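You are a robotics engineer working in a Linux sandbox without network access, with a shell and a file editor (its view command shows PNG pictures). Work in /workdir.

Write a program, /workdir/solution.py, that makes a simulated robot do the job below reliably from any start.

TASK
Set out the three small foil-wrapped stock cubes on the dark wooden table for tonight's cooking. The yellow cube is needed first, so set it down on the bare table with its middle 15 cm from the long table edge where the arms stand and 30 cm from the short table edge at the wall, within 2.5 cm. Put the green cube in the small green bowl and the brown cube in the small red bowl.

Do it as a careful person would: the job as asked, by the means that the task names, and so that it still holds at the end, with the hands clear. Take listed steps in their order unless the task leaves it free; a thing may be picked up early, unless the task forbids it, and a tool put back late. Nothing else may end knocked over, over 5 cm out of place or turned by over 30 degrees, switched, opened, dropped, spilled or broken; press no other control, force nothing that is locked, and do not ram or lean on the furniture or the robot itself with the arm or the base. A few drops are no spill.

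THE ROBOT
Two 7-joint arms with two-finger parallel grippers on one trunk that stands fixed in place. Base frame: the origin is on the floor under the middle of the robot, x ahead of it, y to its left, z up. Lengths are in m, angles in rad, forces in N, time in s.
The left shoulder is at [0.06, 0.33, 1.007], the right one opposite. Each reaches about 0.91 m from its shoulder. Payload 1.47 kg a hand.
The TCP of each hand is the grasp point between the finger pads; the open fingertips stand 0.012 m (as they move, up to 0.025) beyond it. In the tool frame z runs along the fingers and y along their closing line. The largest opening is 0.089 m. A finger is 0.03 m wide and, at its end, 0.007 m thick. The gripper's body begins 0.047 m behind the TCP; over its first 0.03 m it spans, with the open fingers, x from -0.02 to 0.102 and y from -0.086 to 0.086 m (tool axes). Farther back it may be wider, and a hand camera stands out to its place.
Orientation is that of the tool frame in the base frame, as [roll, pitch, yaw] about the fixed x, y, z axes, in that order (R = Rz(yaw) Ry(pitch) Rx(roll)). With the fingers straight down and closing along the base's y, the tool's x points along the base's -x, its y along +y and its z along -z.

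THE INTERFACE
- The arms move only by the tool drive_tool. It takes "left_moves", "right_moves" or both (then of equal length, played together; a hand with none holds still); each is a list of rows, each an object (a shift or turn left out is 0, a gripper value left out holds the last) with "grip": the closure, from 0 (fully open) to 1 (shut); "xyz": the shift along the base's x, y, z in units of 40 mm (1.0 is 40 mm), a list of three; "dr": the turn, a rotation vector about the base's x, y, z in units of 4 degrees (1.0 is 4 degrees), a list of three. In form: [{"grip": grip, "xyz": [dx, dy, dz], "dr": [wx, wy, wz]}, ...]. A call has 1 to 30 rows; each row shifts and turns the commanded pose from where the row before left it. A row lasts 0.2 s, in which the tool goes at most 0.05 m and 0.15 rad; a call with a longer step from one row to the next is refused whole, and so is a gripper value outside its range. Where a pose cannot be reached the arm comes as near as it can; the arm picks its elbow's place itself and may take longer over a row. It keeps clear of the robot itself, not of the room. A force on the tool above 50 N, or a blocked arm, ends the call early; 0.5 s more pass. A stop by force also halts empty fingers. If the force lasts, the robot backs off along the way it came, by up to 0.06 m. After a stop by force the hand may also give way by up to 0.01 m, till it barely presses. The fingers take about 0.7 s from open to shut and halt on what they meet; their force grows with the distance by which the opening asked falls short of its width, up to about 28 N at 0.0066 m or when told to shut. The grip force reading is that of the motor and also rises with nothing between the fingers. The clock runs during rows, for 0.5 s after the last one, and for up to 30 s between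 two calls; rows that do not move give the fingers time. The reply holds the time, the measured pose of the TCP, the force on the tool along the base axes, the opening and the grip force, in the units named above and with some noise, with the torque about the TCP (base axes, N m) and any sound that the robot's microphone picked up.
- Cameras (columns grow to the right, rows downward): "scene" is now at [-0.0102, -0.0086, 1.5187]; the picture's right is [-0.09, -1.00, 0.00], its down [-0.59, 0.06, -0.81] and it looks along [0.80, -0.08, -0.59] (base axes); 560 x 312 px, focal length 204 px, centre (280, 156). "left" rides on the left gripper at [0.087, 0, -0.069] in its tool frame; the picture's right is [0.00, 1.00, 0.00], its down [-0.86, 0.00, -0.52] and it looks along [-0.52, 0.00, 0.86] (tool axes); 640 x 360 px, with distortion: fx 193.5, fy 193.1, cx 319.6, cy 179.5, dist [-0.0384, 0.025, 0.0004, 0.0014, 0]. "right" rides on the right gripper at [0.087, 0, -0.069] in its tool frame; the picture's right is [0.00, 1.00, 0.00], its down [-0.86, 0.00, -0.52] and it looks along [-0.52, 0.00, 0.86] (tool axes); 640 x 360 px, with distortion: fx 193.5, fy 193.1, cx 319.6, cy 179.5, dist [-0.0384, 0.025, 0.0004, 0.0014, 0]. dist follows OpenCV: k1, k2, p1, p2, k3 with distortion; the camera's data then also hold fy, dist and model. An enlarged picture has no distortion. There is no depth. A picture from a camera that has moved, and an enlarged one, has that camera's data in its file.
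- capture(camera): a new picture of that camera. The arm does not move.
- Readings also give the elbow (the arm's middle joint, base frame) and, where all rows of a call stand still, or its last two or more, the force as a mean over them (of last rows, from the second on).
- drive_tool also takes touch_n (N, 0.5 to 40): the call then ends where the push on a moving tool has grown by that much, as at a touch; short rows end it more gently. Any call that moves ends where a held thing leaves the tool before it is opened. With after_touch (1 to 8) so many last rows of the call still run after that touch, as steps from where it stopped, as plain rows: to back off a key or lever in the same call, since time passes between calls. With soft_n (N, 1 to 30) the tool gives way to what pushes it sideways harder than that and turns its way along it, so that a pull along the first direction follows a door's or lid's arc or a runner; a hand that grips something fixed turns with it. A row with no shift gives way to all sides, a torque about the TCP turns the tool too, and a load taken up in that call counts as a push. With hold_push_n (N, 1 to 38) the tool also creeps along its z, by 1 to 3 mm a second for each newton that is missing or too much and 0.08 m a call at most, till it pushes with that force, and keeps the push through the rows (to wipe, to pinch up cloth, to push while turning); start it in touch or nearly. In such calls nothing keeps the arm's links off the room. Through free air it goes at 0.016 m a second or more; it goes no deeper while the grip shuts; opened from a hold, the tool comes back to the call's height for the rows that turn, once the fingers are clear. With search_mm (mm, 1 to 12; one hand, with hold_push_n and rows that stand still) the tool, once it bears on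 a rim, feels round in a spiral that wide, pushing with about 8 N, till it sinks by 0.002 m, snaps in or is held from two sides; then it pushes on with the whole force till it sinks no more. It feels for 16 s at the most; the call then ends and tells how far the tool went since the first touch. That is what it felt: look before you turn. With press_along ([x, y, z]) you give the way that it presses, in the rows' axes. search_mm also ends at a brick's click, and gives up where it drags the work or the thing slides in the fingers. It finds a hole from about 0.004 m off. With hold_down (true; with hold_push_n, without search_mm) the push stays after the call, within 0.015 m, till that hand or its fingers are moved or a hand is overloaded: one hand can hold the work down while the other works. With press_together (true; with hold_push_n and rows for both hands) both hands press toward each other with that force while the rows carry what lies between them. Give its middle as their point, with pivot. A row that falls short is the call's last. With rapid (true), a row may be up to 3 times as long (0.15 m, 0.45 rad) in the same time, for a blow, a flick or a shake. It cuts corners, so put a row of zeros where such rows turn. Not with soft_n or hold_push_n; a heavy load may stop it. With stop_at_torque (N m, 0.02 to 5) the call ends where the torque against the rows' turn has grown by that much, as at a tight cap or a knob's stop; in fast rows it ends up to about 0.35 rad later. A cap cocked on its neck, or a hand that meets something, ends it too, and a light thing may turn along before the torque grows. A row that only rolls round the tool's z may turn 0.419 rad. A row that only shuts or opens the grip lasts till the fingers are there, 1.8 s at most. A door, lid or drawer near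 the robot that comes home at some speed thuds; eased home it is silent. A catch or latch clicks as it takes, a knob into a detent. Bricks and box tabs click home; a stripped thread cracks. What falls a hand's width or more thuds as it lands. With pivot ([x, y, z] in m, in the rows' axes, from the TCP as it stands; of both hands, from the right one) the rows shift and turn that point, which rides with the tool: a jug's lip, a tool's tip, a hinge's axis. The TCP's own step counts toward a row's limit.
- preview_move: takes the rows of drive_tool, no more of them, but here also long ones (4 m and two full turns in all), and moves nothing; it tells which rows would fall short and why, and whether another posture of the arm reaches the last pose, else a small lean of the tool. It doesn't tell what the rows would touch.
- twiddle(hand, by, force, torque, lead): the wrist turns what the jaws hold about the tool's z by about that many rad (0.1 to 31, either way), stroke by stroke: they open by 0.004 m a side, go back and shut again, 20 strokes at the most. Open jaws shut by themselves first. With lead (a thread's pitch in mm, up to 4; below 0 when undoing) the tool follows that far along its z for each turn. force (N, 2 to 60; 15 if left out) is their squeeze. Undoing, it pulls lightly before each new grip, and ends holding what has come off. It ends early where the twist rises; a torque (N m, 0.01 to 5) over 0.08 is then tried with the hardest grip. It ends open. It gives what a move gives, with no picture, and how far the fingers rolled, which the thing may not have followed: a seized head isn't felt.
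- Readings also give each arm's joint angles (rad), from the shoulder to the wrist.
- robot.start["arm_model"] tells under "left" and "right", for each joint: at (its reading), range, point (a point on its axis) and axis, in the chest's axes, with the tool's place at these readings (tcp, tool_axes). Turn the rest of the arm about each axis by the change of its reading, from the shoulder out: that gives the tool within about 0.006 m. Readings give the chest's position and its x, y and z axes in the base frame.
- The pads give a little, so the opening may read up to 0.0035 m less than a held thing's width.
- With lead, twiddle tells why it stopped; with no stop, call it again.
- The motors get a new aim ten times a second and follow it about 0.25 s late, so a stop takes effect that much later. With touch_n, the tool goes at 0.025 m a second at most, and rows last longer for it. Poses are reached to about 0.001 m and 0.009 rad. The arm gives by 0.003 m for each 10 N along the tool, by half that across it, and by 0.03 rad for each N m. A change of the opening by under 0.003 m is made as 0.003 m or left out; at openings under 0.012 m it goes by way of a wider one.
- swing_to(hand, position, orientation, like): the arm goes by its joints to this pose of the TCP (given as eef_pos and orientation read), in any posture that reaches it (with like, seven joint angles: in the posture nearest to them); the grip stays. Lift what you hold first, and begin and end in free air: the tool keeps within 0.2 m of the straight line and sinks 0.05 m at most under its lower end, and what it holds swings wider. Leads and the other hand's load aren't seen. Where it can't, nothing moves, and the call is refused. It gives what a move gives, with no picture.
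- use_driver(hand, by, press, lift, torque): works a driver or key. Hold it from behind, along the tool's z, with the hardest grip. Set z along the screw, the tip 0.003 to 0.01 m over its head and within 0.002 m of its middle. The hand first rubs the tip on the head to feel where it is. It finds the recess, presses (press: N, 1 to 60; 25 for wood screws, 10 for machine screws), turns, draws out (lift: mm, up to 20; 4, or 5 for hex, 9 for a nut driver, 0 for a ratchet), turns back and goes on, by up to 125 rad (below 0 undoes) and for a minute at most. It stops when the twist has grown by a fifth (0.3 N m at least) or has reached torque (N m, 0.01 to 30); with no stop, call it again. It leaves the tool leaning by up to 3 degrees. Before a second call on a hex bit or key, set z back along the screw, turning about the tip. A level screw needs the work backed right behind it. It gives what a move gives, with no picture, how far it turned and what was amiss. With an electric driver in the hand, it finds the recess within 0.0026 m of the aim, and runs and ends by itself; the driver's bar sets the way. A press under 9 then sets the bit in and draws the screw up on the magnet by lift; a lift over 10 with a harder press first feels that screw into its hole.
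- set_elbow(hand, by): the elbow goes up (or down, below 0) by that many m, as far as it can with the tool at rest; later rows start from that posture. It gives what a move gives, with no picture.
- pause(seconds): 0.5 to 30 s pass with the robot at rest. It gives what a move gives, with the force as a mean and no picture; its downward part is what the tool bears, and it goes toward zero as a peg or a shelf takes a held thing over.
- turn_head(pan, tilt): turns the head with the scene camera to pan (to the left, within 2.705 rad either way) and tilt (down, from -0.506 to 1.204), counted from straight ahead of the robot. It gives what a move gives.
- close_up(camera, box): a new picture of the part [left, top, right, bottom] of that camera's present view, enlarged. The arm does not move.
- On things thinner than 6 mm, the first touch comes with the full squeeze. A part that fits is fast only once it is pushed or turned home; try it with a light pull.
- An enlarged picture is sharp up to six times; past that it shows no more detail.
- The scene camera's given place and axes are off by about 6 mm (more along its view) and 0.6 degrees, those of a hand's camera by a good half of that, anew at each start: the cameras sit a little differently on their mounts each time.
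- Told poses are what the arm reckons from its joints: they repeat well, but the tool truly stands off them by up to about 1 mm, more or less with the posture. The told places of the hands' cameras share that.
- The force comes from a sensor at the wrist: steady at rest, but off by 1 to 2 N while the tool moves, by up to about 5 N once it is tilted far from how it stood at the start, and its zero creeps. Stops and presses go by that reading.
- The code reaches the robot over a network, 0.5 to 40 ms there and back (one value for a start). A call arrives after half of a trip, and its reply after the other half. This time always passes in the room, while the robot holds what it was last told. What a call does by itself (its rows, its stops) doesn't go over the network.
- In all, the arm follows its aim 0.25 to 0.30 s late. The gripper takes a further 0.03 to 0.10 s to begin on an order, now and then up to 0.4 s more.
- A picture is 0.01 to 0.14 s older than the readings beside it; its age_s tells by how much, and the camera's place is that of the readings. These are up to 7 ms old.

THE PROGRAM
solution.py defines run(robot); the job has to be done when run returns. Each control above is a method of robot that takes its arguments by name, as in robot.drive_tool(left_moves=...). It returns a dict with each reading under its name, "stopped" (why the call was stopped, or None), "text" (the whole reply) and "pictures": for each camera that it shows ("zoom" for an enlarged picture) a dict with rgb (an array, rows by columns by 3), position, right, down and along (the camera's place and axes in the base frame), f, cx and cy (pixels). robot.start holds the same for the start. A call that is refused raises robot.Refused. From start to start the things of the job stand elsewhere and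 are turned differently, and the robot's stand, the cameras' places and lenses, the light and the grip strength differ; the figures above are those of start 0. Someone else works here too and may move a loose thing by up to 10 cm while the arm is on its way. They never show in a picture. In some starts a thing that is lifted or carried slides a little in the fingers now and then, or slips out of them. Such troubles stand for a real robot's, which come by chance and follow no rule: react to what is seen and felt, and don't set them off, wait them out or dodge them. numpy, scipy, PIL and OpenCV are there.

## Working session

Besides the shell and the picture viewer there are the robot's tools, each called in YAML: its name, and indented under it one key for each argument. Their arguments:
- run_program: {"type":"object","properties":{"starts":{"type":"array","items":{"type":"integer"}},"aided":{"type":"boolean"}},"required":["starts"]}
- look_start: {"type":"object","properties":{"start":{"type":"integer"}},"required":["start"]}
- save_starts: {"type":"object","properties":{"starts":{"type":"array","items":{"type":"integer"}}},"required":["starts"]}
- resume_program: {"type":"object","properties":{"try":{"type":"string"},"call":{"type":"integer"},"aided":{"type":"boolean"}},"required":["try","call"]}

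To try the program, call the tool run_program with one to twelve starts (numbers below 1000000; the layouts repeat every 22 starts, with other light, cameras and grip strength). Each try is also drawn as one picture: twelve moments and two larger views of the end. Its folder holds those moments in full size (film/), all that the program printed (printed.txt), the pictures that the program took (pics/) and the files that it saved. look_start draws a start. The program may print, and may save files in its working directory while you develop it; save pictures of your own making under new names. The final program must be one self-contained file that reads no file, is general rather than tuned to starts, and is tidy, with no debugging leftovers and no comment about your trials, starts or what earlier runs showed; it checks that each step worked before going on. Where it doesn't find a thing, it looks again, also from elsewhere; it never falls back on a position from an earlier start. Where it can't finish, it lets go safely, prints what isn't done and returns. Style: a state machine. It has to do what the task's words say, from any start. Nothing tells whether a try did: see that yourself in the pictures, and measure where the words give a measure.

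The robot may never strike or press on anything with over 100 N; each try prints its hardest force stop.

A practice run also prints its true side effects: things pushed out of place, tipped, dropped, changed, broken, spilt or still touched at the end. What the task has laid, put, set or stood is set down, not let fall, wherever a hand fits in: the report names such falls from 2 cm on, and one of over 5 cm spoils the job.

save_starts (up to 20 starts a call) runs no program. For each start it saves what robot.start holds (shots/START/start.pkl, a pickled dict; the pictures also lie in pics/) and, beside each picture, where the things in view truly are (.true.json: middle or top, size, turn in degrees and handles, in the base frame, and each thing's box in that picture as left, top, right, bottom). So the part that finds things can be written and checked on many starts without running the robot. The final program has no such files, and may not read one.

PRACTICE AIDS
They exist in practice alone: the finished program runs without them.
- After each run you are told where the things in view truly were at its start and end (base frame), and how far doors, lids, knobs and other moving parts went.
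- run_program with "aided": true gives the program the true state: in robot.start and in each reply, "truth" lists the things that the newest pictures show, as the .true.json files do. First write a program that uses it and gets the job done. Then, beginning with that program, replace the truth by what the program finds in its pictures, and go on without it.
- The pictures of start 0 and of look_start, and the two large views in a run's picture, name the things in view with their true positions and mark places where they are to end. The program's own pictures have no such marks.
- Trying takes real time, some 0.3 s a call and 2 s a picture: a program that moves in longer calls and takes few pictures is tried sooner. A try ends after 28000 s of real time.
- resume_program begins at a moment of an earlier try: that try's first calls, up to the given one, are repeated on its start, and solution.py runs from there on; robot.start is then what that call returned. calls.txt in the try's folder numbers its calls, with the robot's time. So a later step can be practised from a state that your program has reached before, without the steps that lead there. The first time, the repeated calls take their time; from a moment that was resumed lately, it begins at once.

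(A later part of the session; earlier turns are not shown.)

View /workdir/pics/e6.png

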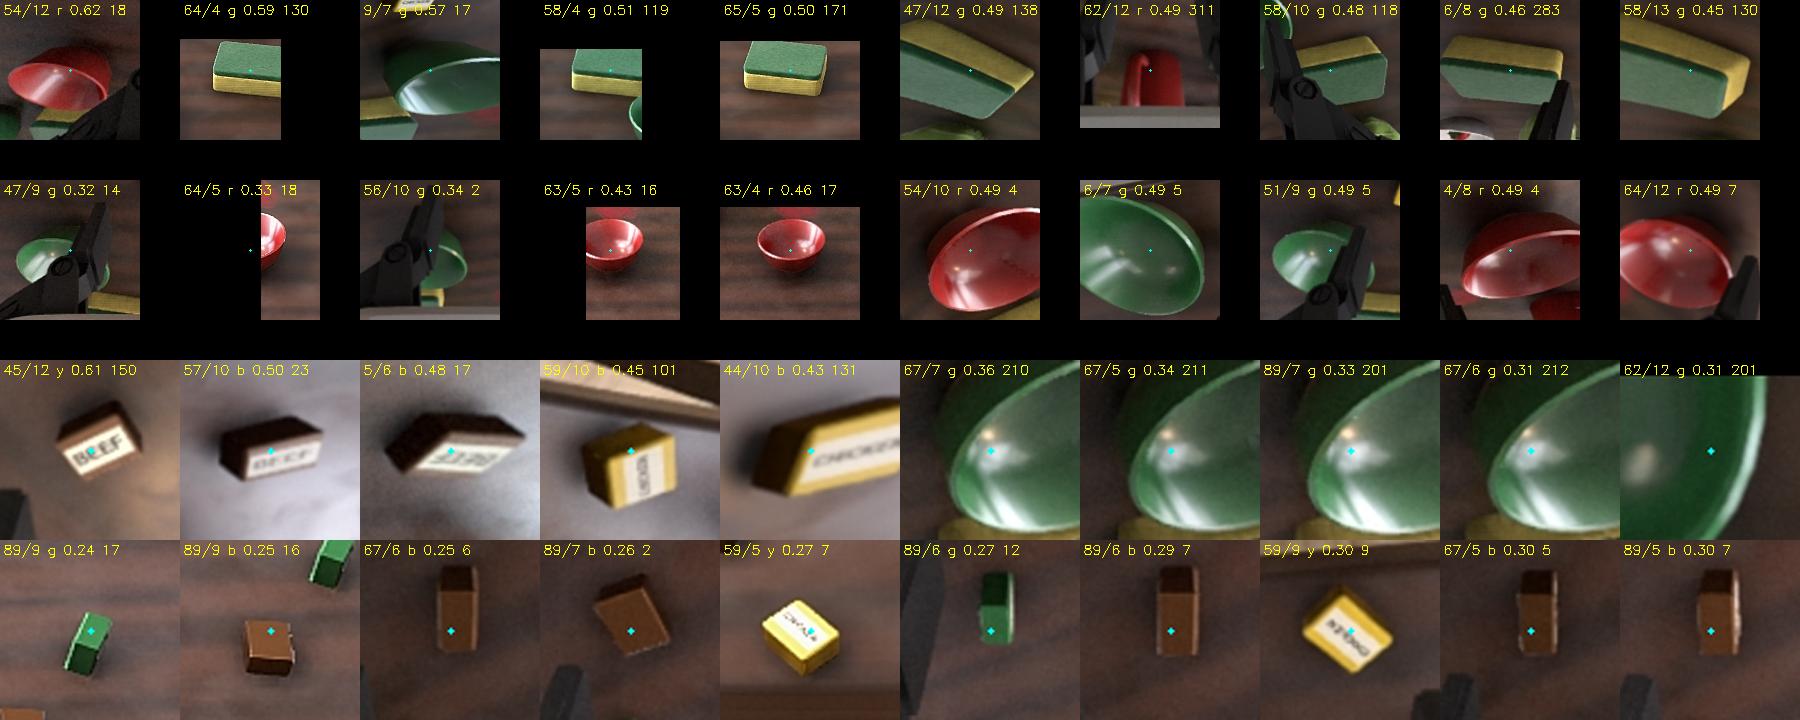

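```bash
cd /workdir && ls && cat mk.sh && cat parts/1_head.py
```

```text
R.pkl
collect.py
exp_lib.py
mk.sh
parts
pics
runs
shots
sol.py
solution.py
start0
stats.py
tumble.py
util.py
vt.py
vt2.py
vt3.py
cat parts/[0-9]_*.py > sol.py
"""Set out three stock cubes: yellow on a measured spot, green and brown in their bowls.

The robot first measures the table: its height by touch, its edges with a hand camera.
The scene camera then finds the cubes and bowls, and a hand camera fixes each of them
from close by just before the hand goes down. Every step is checked by the fingers, the
force sensor or a picture, and a step that failed is planned anew.

Lengths are in m and angles in rad, in the base frame unless noted.
"""
from dataclasses import dataclass, replace
from enum import Enum, auto
from itertools import product

import cv2
import numpy as np
from scipy.spatial.transform import Rotation

# The job, in its order: each cube and where it goes.
SPOT = "spot"
GOALS = {"yellow cube": SPOT, "green cube": "green bowl", "brown cube": "red bowl"}
SPOT_FROM_FRONT, SPOT_FROM_WALL = 0.15, 0.30
SPOT_TOLERANCE = 0.014      # of the 0.025 allowed; the rest is kept for measuring errors

# The things.
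CUBE_STANCES = ((0.028, 0.022, 0.014), (0.028, 0.014, 0.022), (0.022, 0.014, 0.028))
LABEL = (0.025, 0.012)      # the white label on a cube's top
CUBE_HUES = {"brown cube": (5, 33), "yellow cube": (33, 75), "green cube": (75, 175)}
BOWLS = ("green bowl", "red bowl")
BOWL_WALL = np.array([(0.021, 0.000), (0.031, 0.012), (0.039, 0.026), (0.044, 0.041)])
RIM_RADIUS, RIM_HEIGHT = BOWL_WALL[-1]
BOWL_FLOOR = 0.006
WORK_DEPTH, WORK_LENGTH = 0.44, 1.12    # the part of the table that the arms can work on

# The robot.
SIDES = {"left": 1, "right": -1}
FULL_OPENING = 0.089
FINGER_TIP = 0.025          # from the TCP to the tips of nearly shut fingers
FINGER_HALF_WIDTH = 0.015
UP = np.array([0.0, 0.0, 1.0])


class Setback(Exception):
    """A step did not work out and has to be planned anew."""


def norm(vectors):
    return np.linalg.norm(vectors, axis=-1)


def direction(angle):
    return np.stack([np.cos(angle), np.sin(angle)], axis=-1)


def at_height(xy, z):
    xy = np.asarray(xy)
    return np.concatenate([xy, np.broadcast_to(z, xy.shape[:-1])[..., None]], axis=-1)


def grid(*axes):
    return np.stack(np.meshgrid(*axes, indexing="ij"), axis=-1)


def ramp(values, low, high):
    return np.clip((values - low) / (high - low), 0.0, 1.0)


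def nearest_turn(angle, near, period=2 * np.pi):
    """The angle, give or take whole periods, that lies nearest to another."""
    return angle + period * np.round((near - angle) / period)


@dataclass
class Table:
    """The table's top, with its corner between the front edge and the edge at the wall."""
    top: float
    corner: np.ndarray
    turn: float

    @property
    def axes(self):
        """Rows: away from the front edge, away from the wall's edge."""
        return direction(self.turn + np.array([0.0, np.pi / 2]))

    def point(self, from_edges):
        return self.corner + np.asarray(from_edges) @ self.axes

    def from_edges(self, xy):
        return (np.asarray(xy)[..., :2] - self.corner) @ self.axes.T


@dataclass
class Thing:
    """A cube or bowl as last seen."""
    xy: np.ndarray
    base: float                 # the height that it stands on
    score: float
    yaw: float = 0.0            # of a cube's longer level side
    size: tuple = ()            # a cube's length, width and height as it lies
    seen_close: bool = False


def hand_parts(opening):
    """The hand as convex parts in the tool frame, each a near and a far cross-section."""
    def section(x, y, z):
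        return np.array([(a, b, z) for a in x for b in y])

    gap, across = opening / 2, (-FINGER_HALF_WIDTH, FINGER_HALF_WIDTH)
    parts = []
    for side in (1, -1):
        parts.append((section(across, side * np.array([gap, gap + 0.007]), FINGER_TIP),
                      section(across, side * np.array([gap, gap + 0.014]), -0.012)))
        parts.append((section(across, side * np.array([gap, gap + 0.021]), -0.012),
                      section(across, side * np.array([0.012, gap + 0.045]), -0.062)))
    parts.append((section((-0.025, 0.025), (-0.05, 0.05), -0.047),
                  section((-0.045, 0.045), (-0.05, 0.05), -0.140)))
    return parts


CAMERA_PART = (np.array([(x, y, -0.047) for x in (0.06, 0.102) for y in (-0.02, 0.02)]),
               np.array([(x, y, -0.090) for x in (0.06, 0.102) for y in (-0.02, 0.02)]))
```

```bash
cd /workdir && cat parts/2_vision.py
```

```text
# ---------------------------------------------------------------------------- seeing

class View:
    """One picture and its camera. What is hidden or out of the picture reads as NaN."""

    def __init__(self, picture, hidden_parts=()):
        self.camera = picture
        self.position = np.asarray(picture["position"], float)
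        self.axes = np.array([picture[key] for key in ("right", "down", "along")], float)
        self.rgb = cv2.GaussianBlur(np.asarray(picture["rgb"], np.float32), (0, 0), 0.7)
        hidden = np.zeros(self.rgb.shape[:2], np.uint8)
        for points in hidden_parts:
            pixels = np.clip(self.project(points), -2000, 2000).astype(np.int32)
            cv2.fillConvexPoly(hidden, cv2.convexHull(pixels), 1)
        self.rgb[cv2.dilate(hidden, np.ones((11, 11), np.uint8)) > 0] = np.nan
        self.tone = np.log(self.rgb + 12)     # differences of it don't depend on the light

    def project(self, points):
        local = ((points - self.position) @ self.axes.T).astype(np.float32)
        depth = np.maximum(local[..., 2], 1e-3)
        x, y = np.clip(local[..., 0] / depth, -3, 3), np.clip(local[..., 1] / depth, -3, 3)
        camera = self.camera
        if camera.get("dist") is not None:
            k1, k2, p1, p2, k3 = map(float, camera["dist"])
            r2 = x * x + y * y
            radial = 1 + r2 * (k1 + r2 * (k2 + r2 * k3))
            x, y = (x * radial + 2 * p1 * x * y + p2 * (r2 + 2 * x * x),
                    y * radial + 2 * p2 * x * y + p1 * (r2 + 2 * y * y))
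        return np.stack([camera["cx"] + camera["f"] * x,
                         camera["cy"] + camera.get("fy", camera["f"]) * y], axis=-1)

    def sample(self, image, points):
        pixels = self.project(points).astype(np.float32)
        rows = pixels.reshape(len(pixels), -1, 2)
        values = cv2.remap(image, rows, None, cv2.INTER_LINEAR, borderValue=(np.nan,) * 3)
        return values.reshape(pixels.shape[:-1] + image.shape[2:])


def mean_of_seen(values, axis=-1, least=0.5):
    """The mean of the values that aren't NaN; it fades where too few of them are."""
    seen = np.sum(~np.isnan(values), axis=axis)
    return np.nansum(values, axis=axis) / np.maximum(seen, least * values.shape[axis])


def contrast(tone, other):
    """From 0 for the same colour toward 1 for a clear edge."""
    difference = norm(tone - other)
    return difference / (difference + 0.3)


def peaks(image, count, apart):
    """The indices of the highest positive local maxima, highest first."""
    highest = cv2.dilate(image, np.ones((2 * apart + 1,) * 2, np.uint8))
    rows, columns = np.nonzero((image >= highest) & (image > 0))
    order = np.argsort(-image[rows, columns])[:count]
    return list(zip(rows[order], columns[order]))


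def climb(score, start, steps, rounds=3):
    """Maximise a score of rows of parameters on ever finer grids around the start."""
    offsets = grid(*[np.arange(-2, 3)] * len(start)).reshape(-1, len(start))
    best, steps = np.asarray(start, float), np.asarray(steps, float)
    for _ in range(rounds):
        trials = best + offsets * steps
        scores = score(trials)
        best, steps = trials[np.argmax(scores)], steps / 2
    return best, float(np.max(scores))


def guess_table_height(view, other):
    """The height of the level plane on which the colours in two pictures agree best."""
    cells = grid(np.arange(0.42, 0.90, 0.004), np.arange(-0.6, 0.4, 0.004))

    def colour_steps(source, z):
        hues = cv2.blur(np.diff(source.sample(source.tone, at_height(cells, z))), (3, 3))
        return np.tanh(3 * (hues[:, 3:] - hues[:, :-3]))

    def agreement(z):
        return np.nansum(colour_steps(view, z) * colour_steps(other, z))

    return float(max(np.arange(0.70, 1.08, 0.005), key=agreement))


def find_edge(view, top, origin, outward, span, reach):
    """A point on the dark table's edge and the angle of the edge's outward normal.

    The edge is sought over the span along it, and within reach of the origin across it.
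    """
    along = np.linspace(*span, 80)

    def either_side(image, lines, apart):
        normal, tangent = direction(lines[:, 1:]), direction(lines[:, 1:] + np.pi / 2)
        points = origin + lines[:, :1, None] * normal + along[:, None] * tangent
        return (view.sample(image, at_height(points + side * normal, top)).mean(-1)
                for side in (apart, -apart))

    def steepness(lines):
        outer, inner = either_side(view.rgb, lines, 0.0015)
        return mean_of_seen(outer - inner)

    lines = grid(np.arange(-reach, reach, 0.003), outward + np.radians(np.arange(-9, 10)))
    lines = lines.reshape(-1, 2)
    outer, inner = either_side(view.tone, lines, 0.006)
    brighter_outside = mean_of_seen(np.tanh(2 * (outer - inner)))
    if brighter_outside.max() < 0.3:
        raise Setback("an edge of the table is not to be seen")
    (offset, angle), _ = climb(steepness, lines[np.argmax(brighter_outside)], (0.003, 0.015), 5)
    return origin + offset * direction(angle), angle


def find_table(view, top, near, reach):
    """The table whose front corner at the wall lies within reach of a point."""
    front, outward = find_edge(view, top, near + (0.0, reach), np.pi, (-0.22, -0.02), reach)
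    table = Table(top, front, outward - np.pi)
    origin = table.point((0.0, table.from_edges(near)[1]))
    side, sideward = find_edge(view, top, origin, outward + np.pi / 2, (0.02, 0.22), reach)
    if abs(sideward - outward - np.pi / 2) > np.radians(5):
        raise Setback("the table's edges don't meet at a right angle")
    normals = direction(np.array([outward, sideward]))
    return replace(table, corner=np.linalg.solve(normals, np.sum(normals * [front, side], 1)))


def search_cells(table, step, near):
    """A grid over the working part of the table, or over as much of it as is near a point."""
    low, high = np.array([0.004, 0.004]), np.array([WORK_DEPTH, WORK_LENGTH])
    if near is not None:
        middle = np.clip(table.from_edges(near), low, high)
        low, high = np.maximum(low, middle - 0.19), np.minimum(high, middle + 0.19)
    return table.point(grid(*(np.arange(a, b, step) for a, b in zip(low, high))))


def bowl_colour(view, name):
    """How much each pixel has the colour of that bowl, from 0 to 1."""
    red, green, blue = np.moveaxis(view.tone, -1, 0)
    if name == "green bowl":
        return ramp(green - red, 0.02, 0.14)
    return ramp(red - 2 * green + blue, 0.25, 0.45)


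def find_bowl(view, table, name, near=None):
    """The best match of that bowl's rim and outline, or None."""
    colour, rim_z = bowl_colour(view, name), table.top + RIM_HEIGHT
    radial = direction(np.linspace(0, 2 * np.pi, 48, endpoint=False))

    def match(centres):
        def ring(radius, height):
            return at_height(centres[:, None] + radius * radial, table.top + height)

        toward_camera = view.position[:2] - centres.mean(0)
        slope = radial @ toward_camera / (view.position[2] - rim_z)
        outmost = np.argmax(BOWL_WALL[:, 0] - slope[:, None] * BOWL_WALL[:, 1], axis=1)
        radius, height = BOWL_WALL[outmost, :1], BOWL_WALL[outmost, 1]
        within = view.sample(colour, ring(RIM_RADIUS - 0.005, RIM_HEIGHT))
        beyond = view.sample(colour, ring(radius + 0.005, height))
        edge = contrast(view.sample(view.tone, ring(radius - 0.003, height)),
                        view.sample(view.tone, ring(radius + 0.003, height)))
        return mean_of_seen((0.25 + 0.75 * within) * (1 - 0.75 * beyond) * edge, least=0.55)

    cells = search_cells(table, 0.004, near)
    filled = cv2.blur(np.nan_to_num(view.sample(colour, at_height(cells, rim_z))), (17, 17))
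    offsets = grid(*[np.arange(-0.036, 0.037, 0.003)] * 2).reshape(-1, 2)
    found = []
    for index in peaks(filled - 0.2, count=4, apart=6):
        trials = cells[index] + offsets
        xy, score = climb(match, trials[np.argmax(match(trials))], (0.001, 0.001), rounds=2)
        found.append(Thing(xy, table.top, score))
    best = max(found, key=lambda bowl: bowl.score, default=None)
    return best if best is not None and best.score > BOWL_SCORE else None


def cube_match(view, poses, base, size, labelled):
    """How well the picture's edges follow a cube's, for each row of x, y and yaw."""
    normals = direction(poses[:, 2:] + np.arange(4) * np.pi / 2)[:, :, None]
    tangents = normals[..., ::-1] * (-1, 1)

    def outline(sides, z):
        half = np.tile(sides, 2)[:, None, None] / 2
        along = np.roll(half, 1) * np.array([-0.75, -0.25, 0.25, 0.75])[:, None]
        points = poses[:, None, None, :2] + half * normals + along * tangents
        inner, outer = (view.sample(view.tone, at_height(points + side * normals, z))
                        for side in (-0.0014, 0.0014))
        strength = contrast(inner.mean(2), outer.mean(2)) + contrast(inner, outer).min(2)
        return np.nan_to_num(strength / 2 - 0.3) * np.roll(half, 1).ravel() / 0.05

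    toward_camera = (view.position[:2] - poses[:, None, :2]) / (view.position[2] - base)
    face_shown = ramp(np.sum(normals[:, :, 0] * toward_camera, -1) * size[2], 0.0015, 0.005)
    edges = (outline(size[:2], base + size[2]) * (1 - 0.4 * face_shown)
             + outline(size[:2], base) * 0.4 * face_shown)
    if labelled:
        edges = edges + outline(LABEL, base + size[2])
    return edges.sum(1)


def fit_cube(view, xy, base):
    """The cube that best explains the picture around a point, in any of its stances."""
    shifts = np.arange(-0.008, 0.0081, 0.002)
    trials = grid(xy[0] + shifts, xy[1] + shifts, np.radians(np.arange(0, 180, 12)))
    trials = trials.reshape(-1, 3)
    fits = []
    for size, labelled in [(CUBE_STANCES[0], True)] + [(size, False) for size in CUBE_STANCES]:
        def match(poses):
            return cube_match(view, poses, base, size, labelled)
        pose, score = climb(match, trials[np.argmax(match(trials))], (0.0008, 0.0008, 0.07), 2)
        fits.append(Thing(pose[:2], base, score, pose[2], size))
    return max(fits, key=lambda cube: cube.score)


def cube_name(view, cube):
    """Which cube that is, by the colour of its top beside the label; None if it is none."""
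    beside = grid(np.linspace(-0.35, 0.35, 6), (-0.38, 0.38)).reshape(-1, 2) * cube.size[:2]
    points = cube.xy + beside @ direction(cube.yaw + np.array([0.0, np.pi / 2]))
    colours = view.sample(view.rgb, at_height(points, cube.base + cube.size[2]))
    if np.isnan(colours).any():
        return None
    colour = np.median(colours, axis=0).reshape(1, 1, 3)
    hue, saturation, _ = cv2.cvtColor(colour, cv2.COLOR_RGB2HSV).ravel()
    names = [name for name, (low, high) in CUBE_HUES.items() if low <= hue < high]
    return names[0] if names and saturation > 0.15 else None


def find_cubes(view, table, bowls, near=None):
    """The cubes in the picture by name, on the table or in one of the bowls."""
    cells = search_cells(table, 0.002, near)
    tone = view.sample(view.tone, at_height(cells, table.top + CUBE_STANCES[0][2]))
    seen = ~np.isnan(tone[..., 0])
    if not seen.any():
        return {}
    standing_out = np.zeros(seen.shape, np.float32)
    for trait, weight in ((tone[..., 1] - tone[..., 2] + 1, 3.0), (tone[..., 1] - 2, 1.0)):
        levels = np.clip(60 * np.where(seen, trait, np.nanmedian(trait)), 0, 255).astype(np.uint8)
        above = cv2.subtract(levels, cv2.medianBlur(levels, 29)) / 60
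        standing_out += np.tanh(weight * above) * seen
    standing_out = cv2.GaussianBlur(standing_out, (0, 0), 3.0)

    cubes = {}
    for index in peaks(standing_out - 0.2, count=12, apart=6):
        in_bowl = any(norm(cells[index] - bowl.xy) < 0.7 * RIM_RADIUS for bowl in bowls)
        cube = fit_cube(view, cells[index], table.top + BOWL_FLOOR * in_bowl)
        name = cube_name(view, cube)
        if name and cube.score > (cubes[name].score if name in cubes else CUBE_SCORE):
            cubes[name] = cube
    return cubes

BOWL_SCORE=0.1
CUBE_SCORE=0.1
```

```bash
cd /workdir && cat util.py && cat vt.py && cat vt2.py && cat vt3.py && cat exp_lib.py && cat collect.py
```

```text
import pickle,json,numpy as np
def truth(s):
    T=[]
    for c in ['scene','left','right']:
        t=json.load(open(f'shots/{s}/pics/000_{c}.true.json'))
        for th in t['things']:
            th={k:v for k,v in th.items() if k!='box'}
            if th not in T:T.append(th)
    return T
def start(s): return pickle.load(open(f'shots/{s}/start.pkl','rb'))
import cv2
def pics(d): return d['pictures'] if 'pictures' in d else d
def project(p,P):
    P=np.asarray(P,float)-np.asarray(p['position'])
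    z=P@np.asarray(p['along']); z=np.maximum(z,1e-4)
    x=P@np.asarray(p['right'])/z; y=P@np.asarray(p['down'])/z
    if p.get('dist') is not None:
        k1,k2,p1,p2,k3=p['dist']; r2=x*x+y*y; k=1+k1*r2+k2*r2*r2+k3*r2**3
        x,y=x*k+2*p1*x*y+p2*(r2+2*x*x), y*k+p1*(r2+2*y*y)+2*p2*x*y
    return np.stack([p['cx']+p['f']*x,p['cy']+p.get('fy',p['f'])*y],-1)
def topview(p,z,x0,x1,y0,y1,res):
    xs=np.arange(x1,x0,-res); ys=np.arange(y1,y0,-res)
    X,Y=np.meshgrid(xs,ys,indexing='ij')
    uv=project(p,np.stack([X,Y,np.full_like(X,z)],-1)).astype(np.float32)
    return cv2.remap(p['rgb'],uv[...,0],uv[...,1],cv2.INTER_LINEAR)
def sheet(ims,path,cols=3,labels=None,size=(640,360)):
    out=[]
    for i,im in enumerate(ims):
        if im.ndim==2: im=np.dstack([im]*3)
        im=np.clip(im,0,255).astype(np.uint8)
        k=min(size[0]/im.shape[1],size[1]/im.shape[0])
        if k<0.999 or k>1.3: im=cv2.resize(im,(int(im.shape[1]*k),int(im.shape[0]*k)),interpolation=cv2.INTER_AREA if k<1 else cv2.INTER_CUBIC)
        im=cv2.copyMakeBorder(im,0,size[1]-im.shape[0],0,size[0]-im.shape[1],0).copy()
        if labels: cv2.putText(im,str(labels[i]),(3,14),0,0.45,(255,255,0),1)
        out.append(im)
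    while len(out)%cols: out.append(out[0]*0)
    cv2.imwrite(path,np.vstack([np.hstack(out[i:i+cols]) for i in range(0,len(out),cols)])[...,::-1])
import glob,re
def logs(pattern='runs/00[4-7]*/log.pkl'):
    for f in sorted(glob.glob(pattern)):
        yield f.split('/')[1],pickle.load(open(f,'rb'))
from util import *
import sol,time
from scipy.spatial.transform import Rotation as Rot
NM={'chic':'yellow cube','vege':'green cube','beef':'brown cube'}
def mkview(cam,p,st):
    parts=[]
    if cam!='scene':
        R=Rot.from_euler('xyz',st[cam+'_orientation']); t=np.array(st[cam+'_eef_pos'])
        parts=[R.apply(np.vstack(q))+t for q in sol.hand_parts(st[cam+'_gripper_width'])]
    return sol.View(p,parts)
def table_of(L):
    e=[t for l in L for t in l[3] if t['name'].startswith('edge')][0]['top']
    return sol.Table(0.91,np.array([e[0]-0.14,e[1]-0.3]),0.0)
if __name__=='__main__':
    ims=[]
    for r,L in list(logs())[3:6]:
        for name,cam,p,T,st in L:
            if name in('hover beef stock cube','hover prep bowl') and len(ims)<4:
                v=mkview(cam,p,st); im=p['rgb'].copy(); m=np.isnan(v.rgb[...,0]); im[m]=im[m]//2+np.uint8([0,60,100]); ims.append(im)
    sheet(ims,'pics/e5.png',cols=2)
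    Z=[]
    for s in range(40):
        d=start(s); P=pics(d); t0=time.time()
        vl,vr=mkview('left',P['left'],d),mkview('right',P['right'],d)
        z=sol.guess_table_height(vl,vr); e=[t for t in truth(s) if t['name'].startswith('edge')][0]['top']
        try:
            tb=sol.find_table(vr,z,np.array([0.5,-0.55]),0.2); Z.append([z,*(tb.corner-[e[0]-.14,e[1]-.3]),np.degrees(tb.turn),time.time()-t0])
        except sol.Setback as ex: print(s,z,ex)
    np.set_printoptions(precision=3,suppress=True,linewidth=200); print(np.percentile(Z,[0,10,50,90,100],axis=0).T)
    Z=[]
    for r,L in logs('runs/00[56]*/log.pkl'):
        for name,cam,p,T,st in L:
            if name=='corner':
                t=table_of(L); tb=sol.find_table(mkview(cam,p,st),0.91,t.corner+[0.02,-0.02],0.06); Z.append([*(tb.point((.15,.3))-t.point((.15,.3))),np.degrees(tb.turn)])
    print(np.array(Z).T)
from vt import *
import sys,multiprocessing as mp
def one(a):
    r,L=a; tb=table_of(L); out=[]
    for i,(name,cam,p,T,st) in enumerate(L):
        if not name.startswith(('hover','zoom','park')): continue
        v=mkview(cam,p,st); near=np.array(st[cam+'_eef_pos'][:2]) if name.startswith('hover') else None
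        t0=time.time()
        B={n:sol.find_bowl(v,tb,n,near) for n in sol.BOWLS}
        C=sol.find_cubes(v,tb,[b for b in B.values() if b and b.score>0.35],near)
        dt=time.time()-t0
        allT=T+[t for l in L for t in l[3] if t['name']=='prep bowl']
        for n,th in {**B,**C}.items():
            if th is None: continue
            c=[t for t in allT if (t['name']=='prep bowl' if 'bowl' in n else NM.get(t['name'][:4])==n)]
            t=min(c,key=lambda t:np.linalg.norm(th.xy-t['centre'][:2]),default=None)
            e=th.xy-t['centre'][:2] if t else np.array([9,9.])
            dy=(np.degrees(th.yaw)-t['yaw']+90)%180-90 if t and 'cube' in n else 0
            out.append((r,i,name,n,th.score,e,dy,th.size,t and t['centre'][2],dt,0 if near is None else np.linalg.norm(th.xy-near),th.xy))
        if near is not None:
            for t in T:
                if t['name'][:4] in NM and np.linalg.norm(near-t['centre'][:2])<0.04 and NM[t['name'][:4]] not in C: print('MISS',r,i,name)
    return out
if __name__=='__main__':
    cv2.setNumThreads(1)
    R=sum(mp.Pool(2).map(one,list(logs())),[]); pickle.dump(R,open('R.pkl','wb'))
    np.set_printoptions(precision=3,suppress=True,linewidth=200)
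    print('time',np.percentile([r[9] for r in R],[50,100]))
    for kind in ['zoom','park','hoverN','hoverF']:
        for n in list(sol.BOWLS)+list(NM.values()):
            S=[r for r in R if r[2].startswith(kind[:5 if kind[0]=='h' else 4]) and r[3]==n and (kind[0]!='h' or (r[10]<0.04)==(kind=='hoverN'))]
            G=[r for r in S if np.linalg.norm(r[5])<(0.03 if kind=='zoom' else 0.015)]; Bd=[r for r in S if not any(r is g for g in G)]
            print(kind,n,len(G),'score',np.percentile([r[4] for r in G],[0,10,50]) if G else '','err',np.percentile([np.linalg.norm(r[5]) for r in G],[50,100]) if G else '','yaw %.0f'%max([abs(r[6]) for r in G]+[0]),'| false',len(Bd),np.sort([r[4] for r in Bd])[::-1][:4])
from vt import *
import sys
R=pickle.load(open('R.pkl','rb')); LL=dict(logs())
def crop(r,i,xy,half):
    p=LL[r][i][2]; u,v=project(p,[*xy,0.93]).astype(int); im=cv2.copyMakeBorder(p['rgb'],200,200,200,200,0).copy()
    u=np.clip(u,-100,700);v=np.clip(v,-100,420); cv2.circle(im,(int(u+200),int(v+200)),1,(0,255,255),-1)
    return im[v+200-half:v+200+half,u+200-half:u+200+half]
bad=lambda r:np.linalg.norm(r[5])>(0.03 if r[2].startswith('zoom') else 0.015)
sel=[]
for kind in ['bowl','cube']:
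    S=[r for r in R if kind in r[3] and not r[2].startswith('park')]
    sel+=sorted([r for r in S if bad(r)],key=lambda r:-r[4])[:10]
    sel+=sorted([r for r in S if not bad(r) and (r[10]<0.13)],key=lambda r:r[4])[:10]
sheet([crop(r[0],r[1],r[11],70 if 'bowl' in r[3] else 40) for r in sel],'pics/e6.png',cols=10,size=(180,180),labels=[f"{r[0][9:]}/{r[1]} {r[3][0]} {r[4]:.2f} {np.linalg.norm(r[5])*1000:.0f}" for r in sel])
import numpy as np, pickle, time
from scipy.spatial.transform import Rotation as Rot
def toolR(yaw,tilt=0):
    return Rot.from_euler('z',yaw)*Rot.from_euler('x',np.pi)*Rot.from_euler('y',tilt)
class X:
    def __init__(s,robot):
        s.r=robot; s.st=dict(robot.start); s.n=0; s.log=[]
    def upd(s,o):
        s.st.update(o); return o
    def pose(s,h): return np.array(s.st[h+'_eef_pos']),Rot.from_euler('xyz',s.st[h+'_orientation'])
    def go(s,h,p=None,R=None,grip=None,step=0.04,**kw):
        p0,R0=s.pose(h)
        d=np.zeros(3) if p is None else np.array(p)-p0
        w=np.zeros(3) if R is None else (R*R0.inv()).as_rotvec()
        n=int(max(1,np.ceil(np.linalg.norm(d)/step),np.ceil(np.linalg.norm(w)/0.13)))
        row={'xyz':list(d/n/0.04),'dr':list(np.degrees(w)/n/4)}
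        if grip is not None: row['grip']=grip
        t=time.time()
        o=s.upd(s.r.drive_tool(**{h+'_moves':[row]*n},**kw))
        print('go',h,None if p is None else np.round(p,4),'->',o[h+'_eef_pos'],o[h+'_orientation'],'F',o[h+'_ft_force'],'w',o[h+'_gripper_width'],o[h+'_finger_force'],'q',o[h+'_joint angles'],'el',o[h+'_elbow'],'stop',o['stopped'],'t',o['time'],list(o.get('pictures',{})),round(time.time()-t,2))
        return o
    def snap(s,name,cam,box=None):
        o=s.r.capture(camera=cam) if box is None else s.r.close_up(camera=cam,box=box)
        pickle.dump(o,open(name+'.pkl','wb'))
        print(name,{c:{a:(b if a!='rgb' else b.shape) for a,b in p.items()} for c,p in o['pictures'].items()},o.get('time'))
        return o
import numpy as np, pickle, time
from scipy.spatial.transform import Rotation as Rot
def toolR(yaw,tilt=0):
    return Rot.from_euler('z',yaw)*Rot.from_euler('x',np.pi)*Rot.from_euler('y',tilt)
class X:
    def __init__(s,robot):
        s.r=robot; s.st=dict(robot.start); s.n=0; s.log=[]
    def upd(s,o):
        s.st.update(o); return o
    def pose(s,h): return np.array(s.st[h+'_eef_pos']),Rot.from_euler('xyz',s.st[h+'_orientation'])
    def go(s,h,p=None,R=None,grip=None,step=0.04,**kw):
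        p0,R0=s.pose(h)
        d=np.zeros(3) if p is None else np.array(p)-p0
        w=np.zeros(3) if R is None else (R*R0.inv()).as_rotvec()
        n=int(max(1,np.ceil(np.linalg.norm(d)/step),np.ceil(np.linalg.norm(w)/0.13)))
        row={'xyz':list(d/n/0.04),'dr':list(np.degrees(w)/n/4)}
        if grip is not None: row['grip']=grip
        t=time.time()
        o=s.upd(s.r.drive_tool(**{h+'_moves':[row]*n},**kw))
        print('go',h,None if p is None else np.round(p,4),'->',o[h+'_eef_pos'],o[h+'_orientation'],'F',o[h+'_ft_force'],'w',o[h+'_gripper_width'],o[h+'_finger_force'],'q',o[h+'_joint angles'],'el',o[h+'_elbow'],'stop',o['stopped'],'t',o['time'],list(o.get('pictures',{})),round(time.time()-t,2))
        return o
    def snap(s,name,cam,box=None):
        o=s.r.capture(camera=cam) if box is None else s.r.close_up(camera=cam,box=box)
        pickle.dump(o,open(name+'.pkl','wb'))
        print(name,{c:{a:(b if a!='rgb' else b.shape) for a,b in p.items()} for c,p in o['pictures'].items()},o.get('time'))
        return o
def glide(x,h,p,yaw,tilt=0,grip=None):
    p0,R0=x.pose(h); y0,t0=x.ang[h]
    n=int(max(2,np.ceil(np.linalg.norm(np.array(p)-p0)/0.045),np.ceil(np.hypot(yaw-y0,tilt-t0)/0.13)))
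    rows=[];Rp=R0
    for i in range(1,n+1):
        R=toolR(y0+(yaw-y0)*i/n,t0+(tilt-t0)*i/n)
        row={'xyz':list((np.array(p)-p0)/n/0.04),'dr':list(np.degrees((R*Rp.inv()).as_rotvec())/4)}
        if grip is not None: row['grip']=grip
        rows.append(row);Rp=R
    for i in range(0,n,30):
        o=x.upd(x.r.drive_tool(**{h+'_moves':rows[i:i+30]}))
    x.ang[h]=(yaw,tilt)
    print(h,np.round(p,3),round(np.degrees(yaw)),round(np.degrees(tilt)),'err',np.round(np.array(o[h+'_eef_pos'])-p,4),round(np.degrees((x.pose(h)[1]*toolR(yaw,tilt).inv()).magnitude()),1),'q',o[h+'_joint angles'],'el',o[h+'_elbow'],o['stopped'],o['time'])
def snap(x,name,cam,box=None):
    o=x.r.capture(camera=cam) if box is None else x.r.close_up(camera=cam,box=box)
    x.log.append((name,cam,list(o['pictures'].values())[0],o.get('truth'),{k:v for k,v in x.st.items() if k.startswith(('left_','right_'))}))
    t=o['truth']; t=t['things'] if isinstance(t,dict) else t
    return t
import sys
def run(robot):
    sys.stdout=open('out.txt','w')
    run2(robot)
    sys.stdout.close(); sys.stdout=sys.__stdout__
def run2(robot):
    x=X(robot); x.log.extend(('start',c,robot.start['pictures'][c],robot.start['truth'],{k:v for k,v in x.st.items() if k.startswith(('left_','right_'))}) for c in ['scene','left','right']); x.ang={'left':(-np.pi,0),'right':(np.pi,0)}
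    D=np.radians
    o=x.upd(robot.set_elbow(hand='right',by=0.1)); print('elbow',robot.start['right_elbow'],o['right_elbow'],o['stopped'],o['right_joint angles'],o['time'])
    glide(x,'left',[0.36,0.42,1.15],D(-140),grip=0.45)
    glide(x,'right',[0.40,-0.32,1.15],D(140),grip=0.45)
    robot.turn_head(pan=0.0,tilt=0.8)
    T=snap(x,'scene','scene')
    T+=snap(x,'zoomL','scene',[140,112,300,201])
    T+=snap(x,'zoomR','scene',[260,112,420,201])
    T+=snap(x,'parkL','left'); T+=snap(x,'parkR','right')
    e=[t for t in T if t['name'].startswith('edge')][0]['top']; fx,wy=e[0]-0.14,e[1]-0.3
    things=[]
    for t in T:
        if ('cube' in t['name'] or t['name']=='prep bowl') and not any(u['centre']==t['centre'] for u in things): things.append(t)
    glide(x,'right',[fx+0.09,wy+0.13,1.08],D(95),D(-15)); snap(x,'corner','right')
    rng=np.random.default_rng(int(abs(robot.start['left_eef_pos'][1])*1e4))
    for h,sh,sg in [('right',np.array([0.06,-0.33]),1),('left',np.array([0.06,0.33]),-1)]:
        for t in things:
            p=np.array(t['centre'][:2])
            if (p[1]<(e[1]+0.27))!=(h=='right'): continue
            d=p-sh; r=np.linalg.norm(d); hd=np.arctan2(d[1],d[0])
            tilt=0 if r<0.66 else -D(15) if r<0.73 else -D(25)
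            yaw=hd+sg*(np.pi-D(rng.uniform(10,95) if tilt==0 else rng.uniform(10,35)))
            glide(x,h,[*(p+rng.normal(0,0.008,2)),0.995],yaw,tilt,grip=0.45 if 'cube' in t['name'] else 0.72)
            snap(x,'hover '+t['name'],h)
        if h=='right':
            glide(x,'right',[0.40,-0.32,1.15],D(140))
    pickle.dump(x.log,open('log.pkl','wb'))
```

View /workdir/start0/pics/000_scene.png

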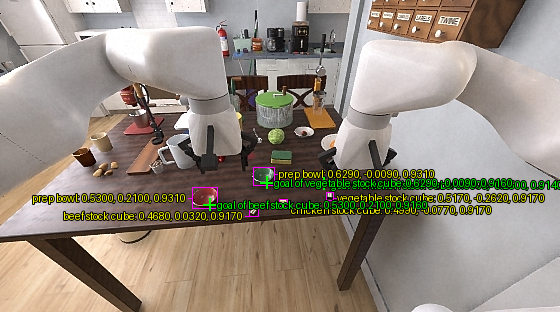

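View /workdir/pics/e6.png

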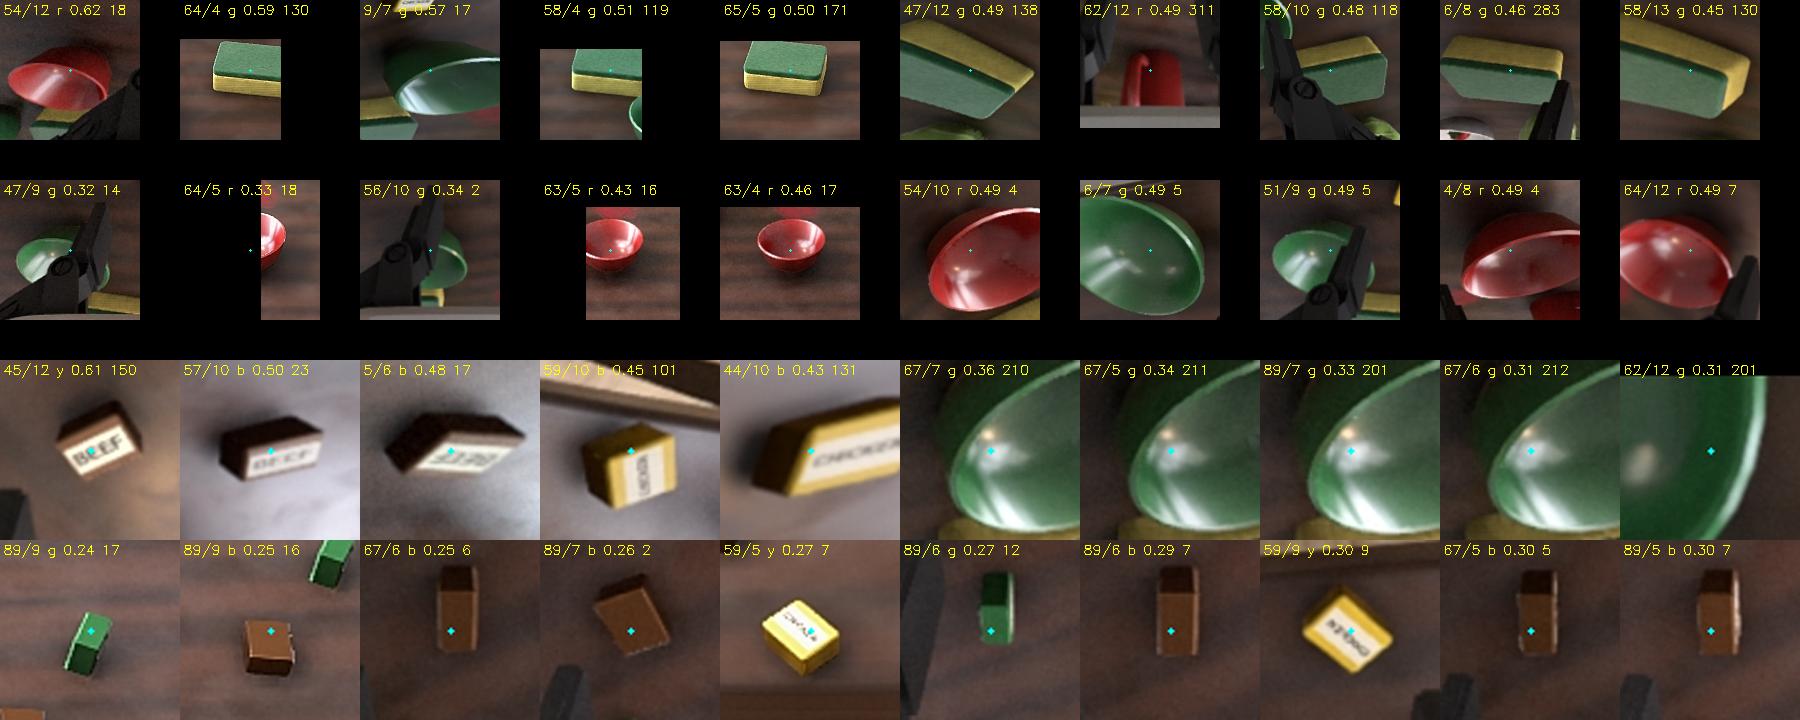

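```bash
cd /workdir && nproc && free -g && ls runs | wc -l && ls runs | head -60 && python3 -c "
import json;print(json.dumps(json.load(open('shots/0/pics/000_scene.true.json')))[:2500])"
```

```text
2
               total        used        free      shared  buff/cache   available
Mem:               3           0           3           0           0           3
Swap:              0           0           0
26
003_start0
004_start4
004_start5
004_start6
004_start9
005_start44
005_start45
005_start46
005_start47
005_start51
005_start52
005_start54
005_start55
005_start56
005_start57
005_start58
005_start59
006_start60
006_start61
006_start62
006_start63
006_start64
006_start65
007_start67
007_start69
007_start89
{"time_s": 0.0, "things": [{"name": "chicken stock cube", "centre": [0.499, -0.077, 0.917], "size": [0.028, 0.022, 0.014], "yaw": 94.0, "tilt": 0, "foot_top_z": [0.91, 0.924], "box": [279, 199, 287, 206]}, {"name": "edge of the table", "top": [0.59, -0.25, 0.91], "size": [0.2, 0.22], "yaw": 180.0}, {"name": "vegetable stock cube", "centre": [0.517, -0.262, 0.917], "size": [0.028, 0.022, 0.014], "yaw": -17.0, "tilt": 0, "foot_top_z": [0.91, 0.924], "box": [326, 192, 333, 200]}, {"name": "bowl", "top": [0.629, -0.009, 0.916], "size": [0.039, 0.039], "yaw": -83.0}, {"name": "beef stock cube", "centre": [0.468, 0.032, 0.917], "size": [0.028, 0.022, 0.014], "yaw": -34.0, "tilt": 0, "foot_top_z": [0.91, 0.924], "box": [249, 207, 258, 216]}, {"name": "bowl", "top": [0.53, 0.21, 0.916], "size": [0.039, 0.039], "yaw": -125.0}, {"name": "prep bowl", "centre": [0.53, 0.21, 0.931], "size": [0.09, 0.086, 0.041], "yaw": -125.0, "tilt": 0, "foot_top_z": [0.91, 0.951], "box": [192, 187, 217, 208]}, {"name": "prep bowl", "centre": [0.629, -0.009, 0.931], "size": [0.09, 0.086, 0.041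], "yaw": -83.0, "tilt": 0, "foot_top_z": [0.91, 0.951], "box": [253, 167, 274, 185]}]}
```

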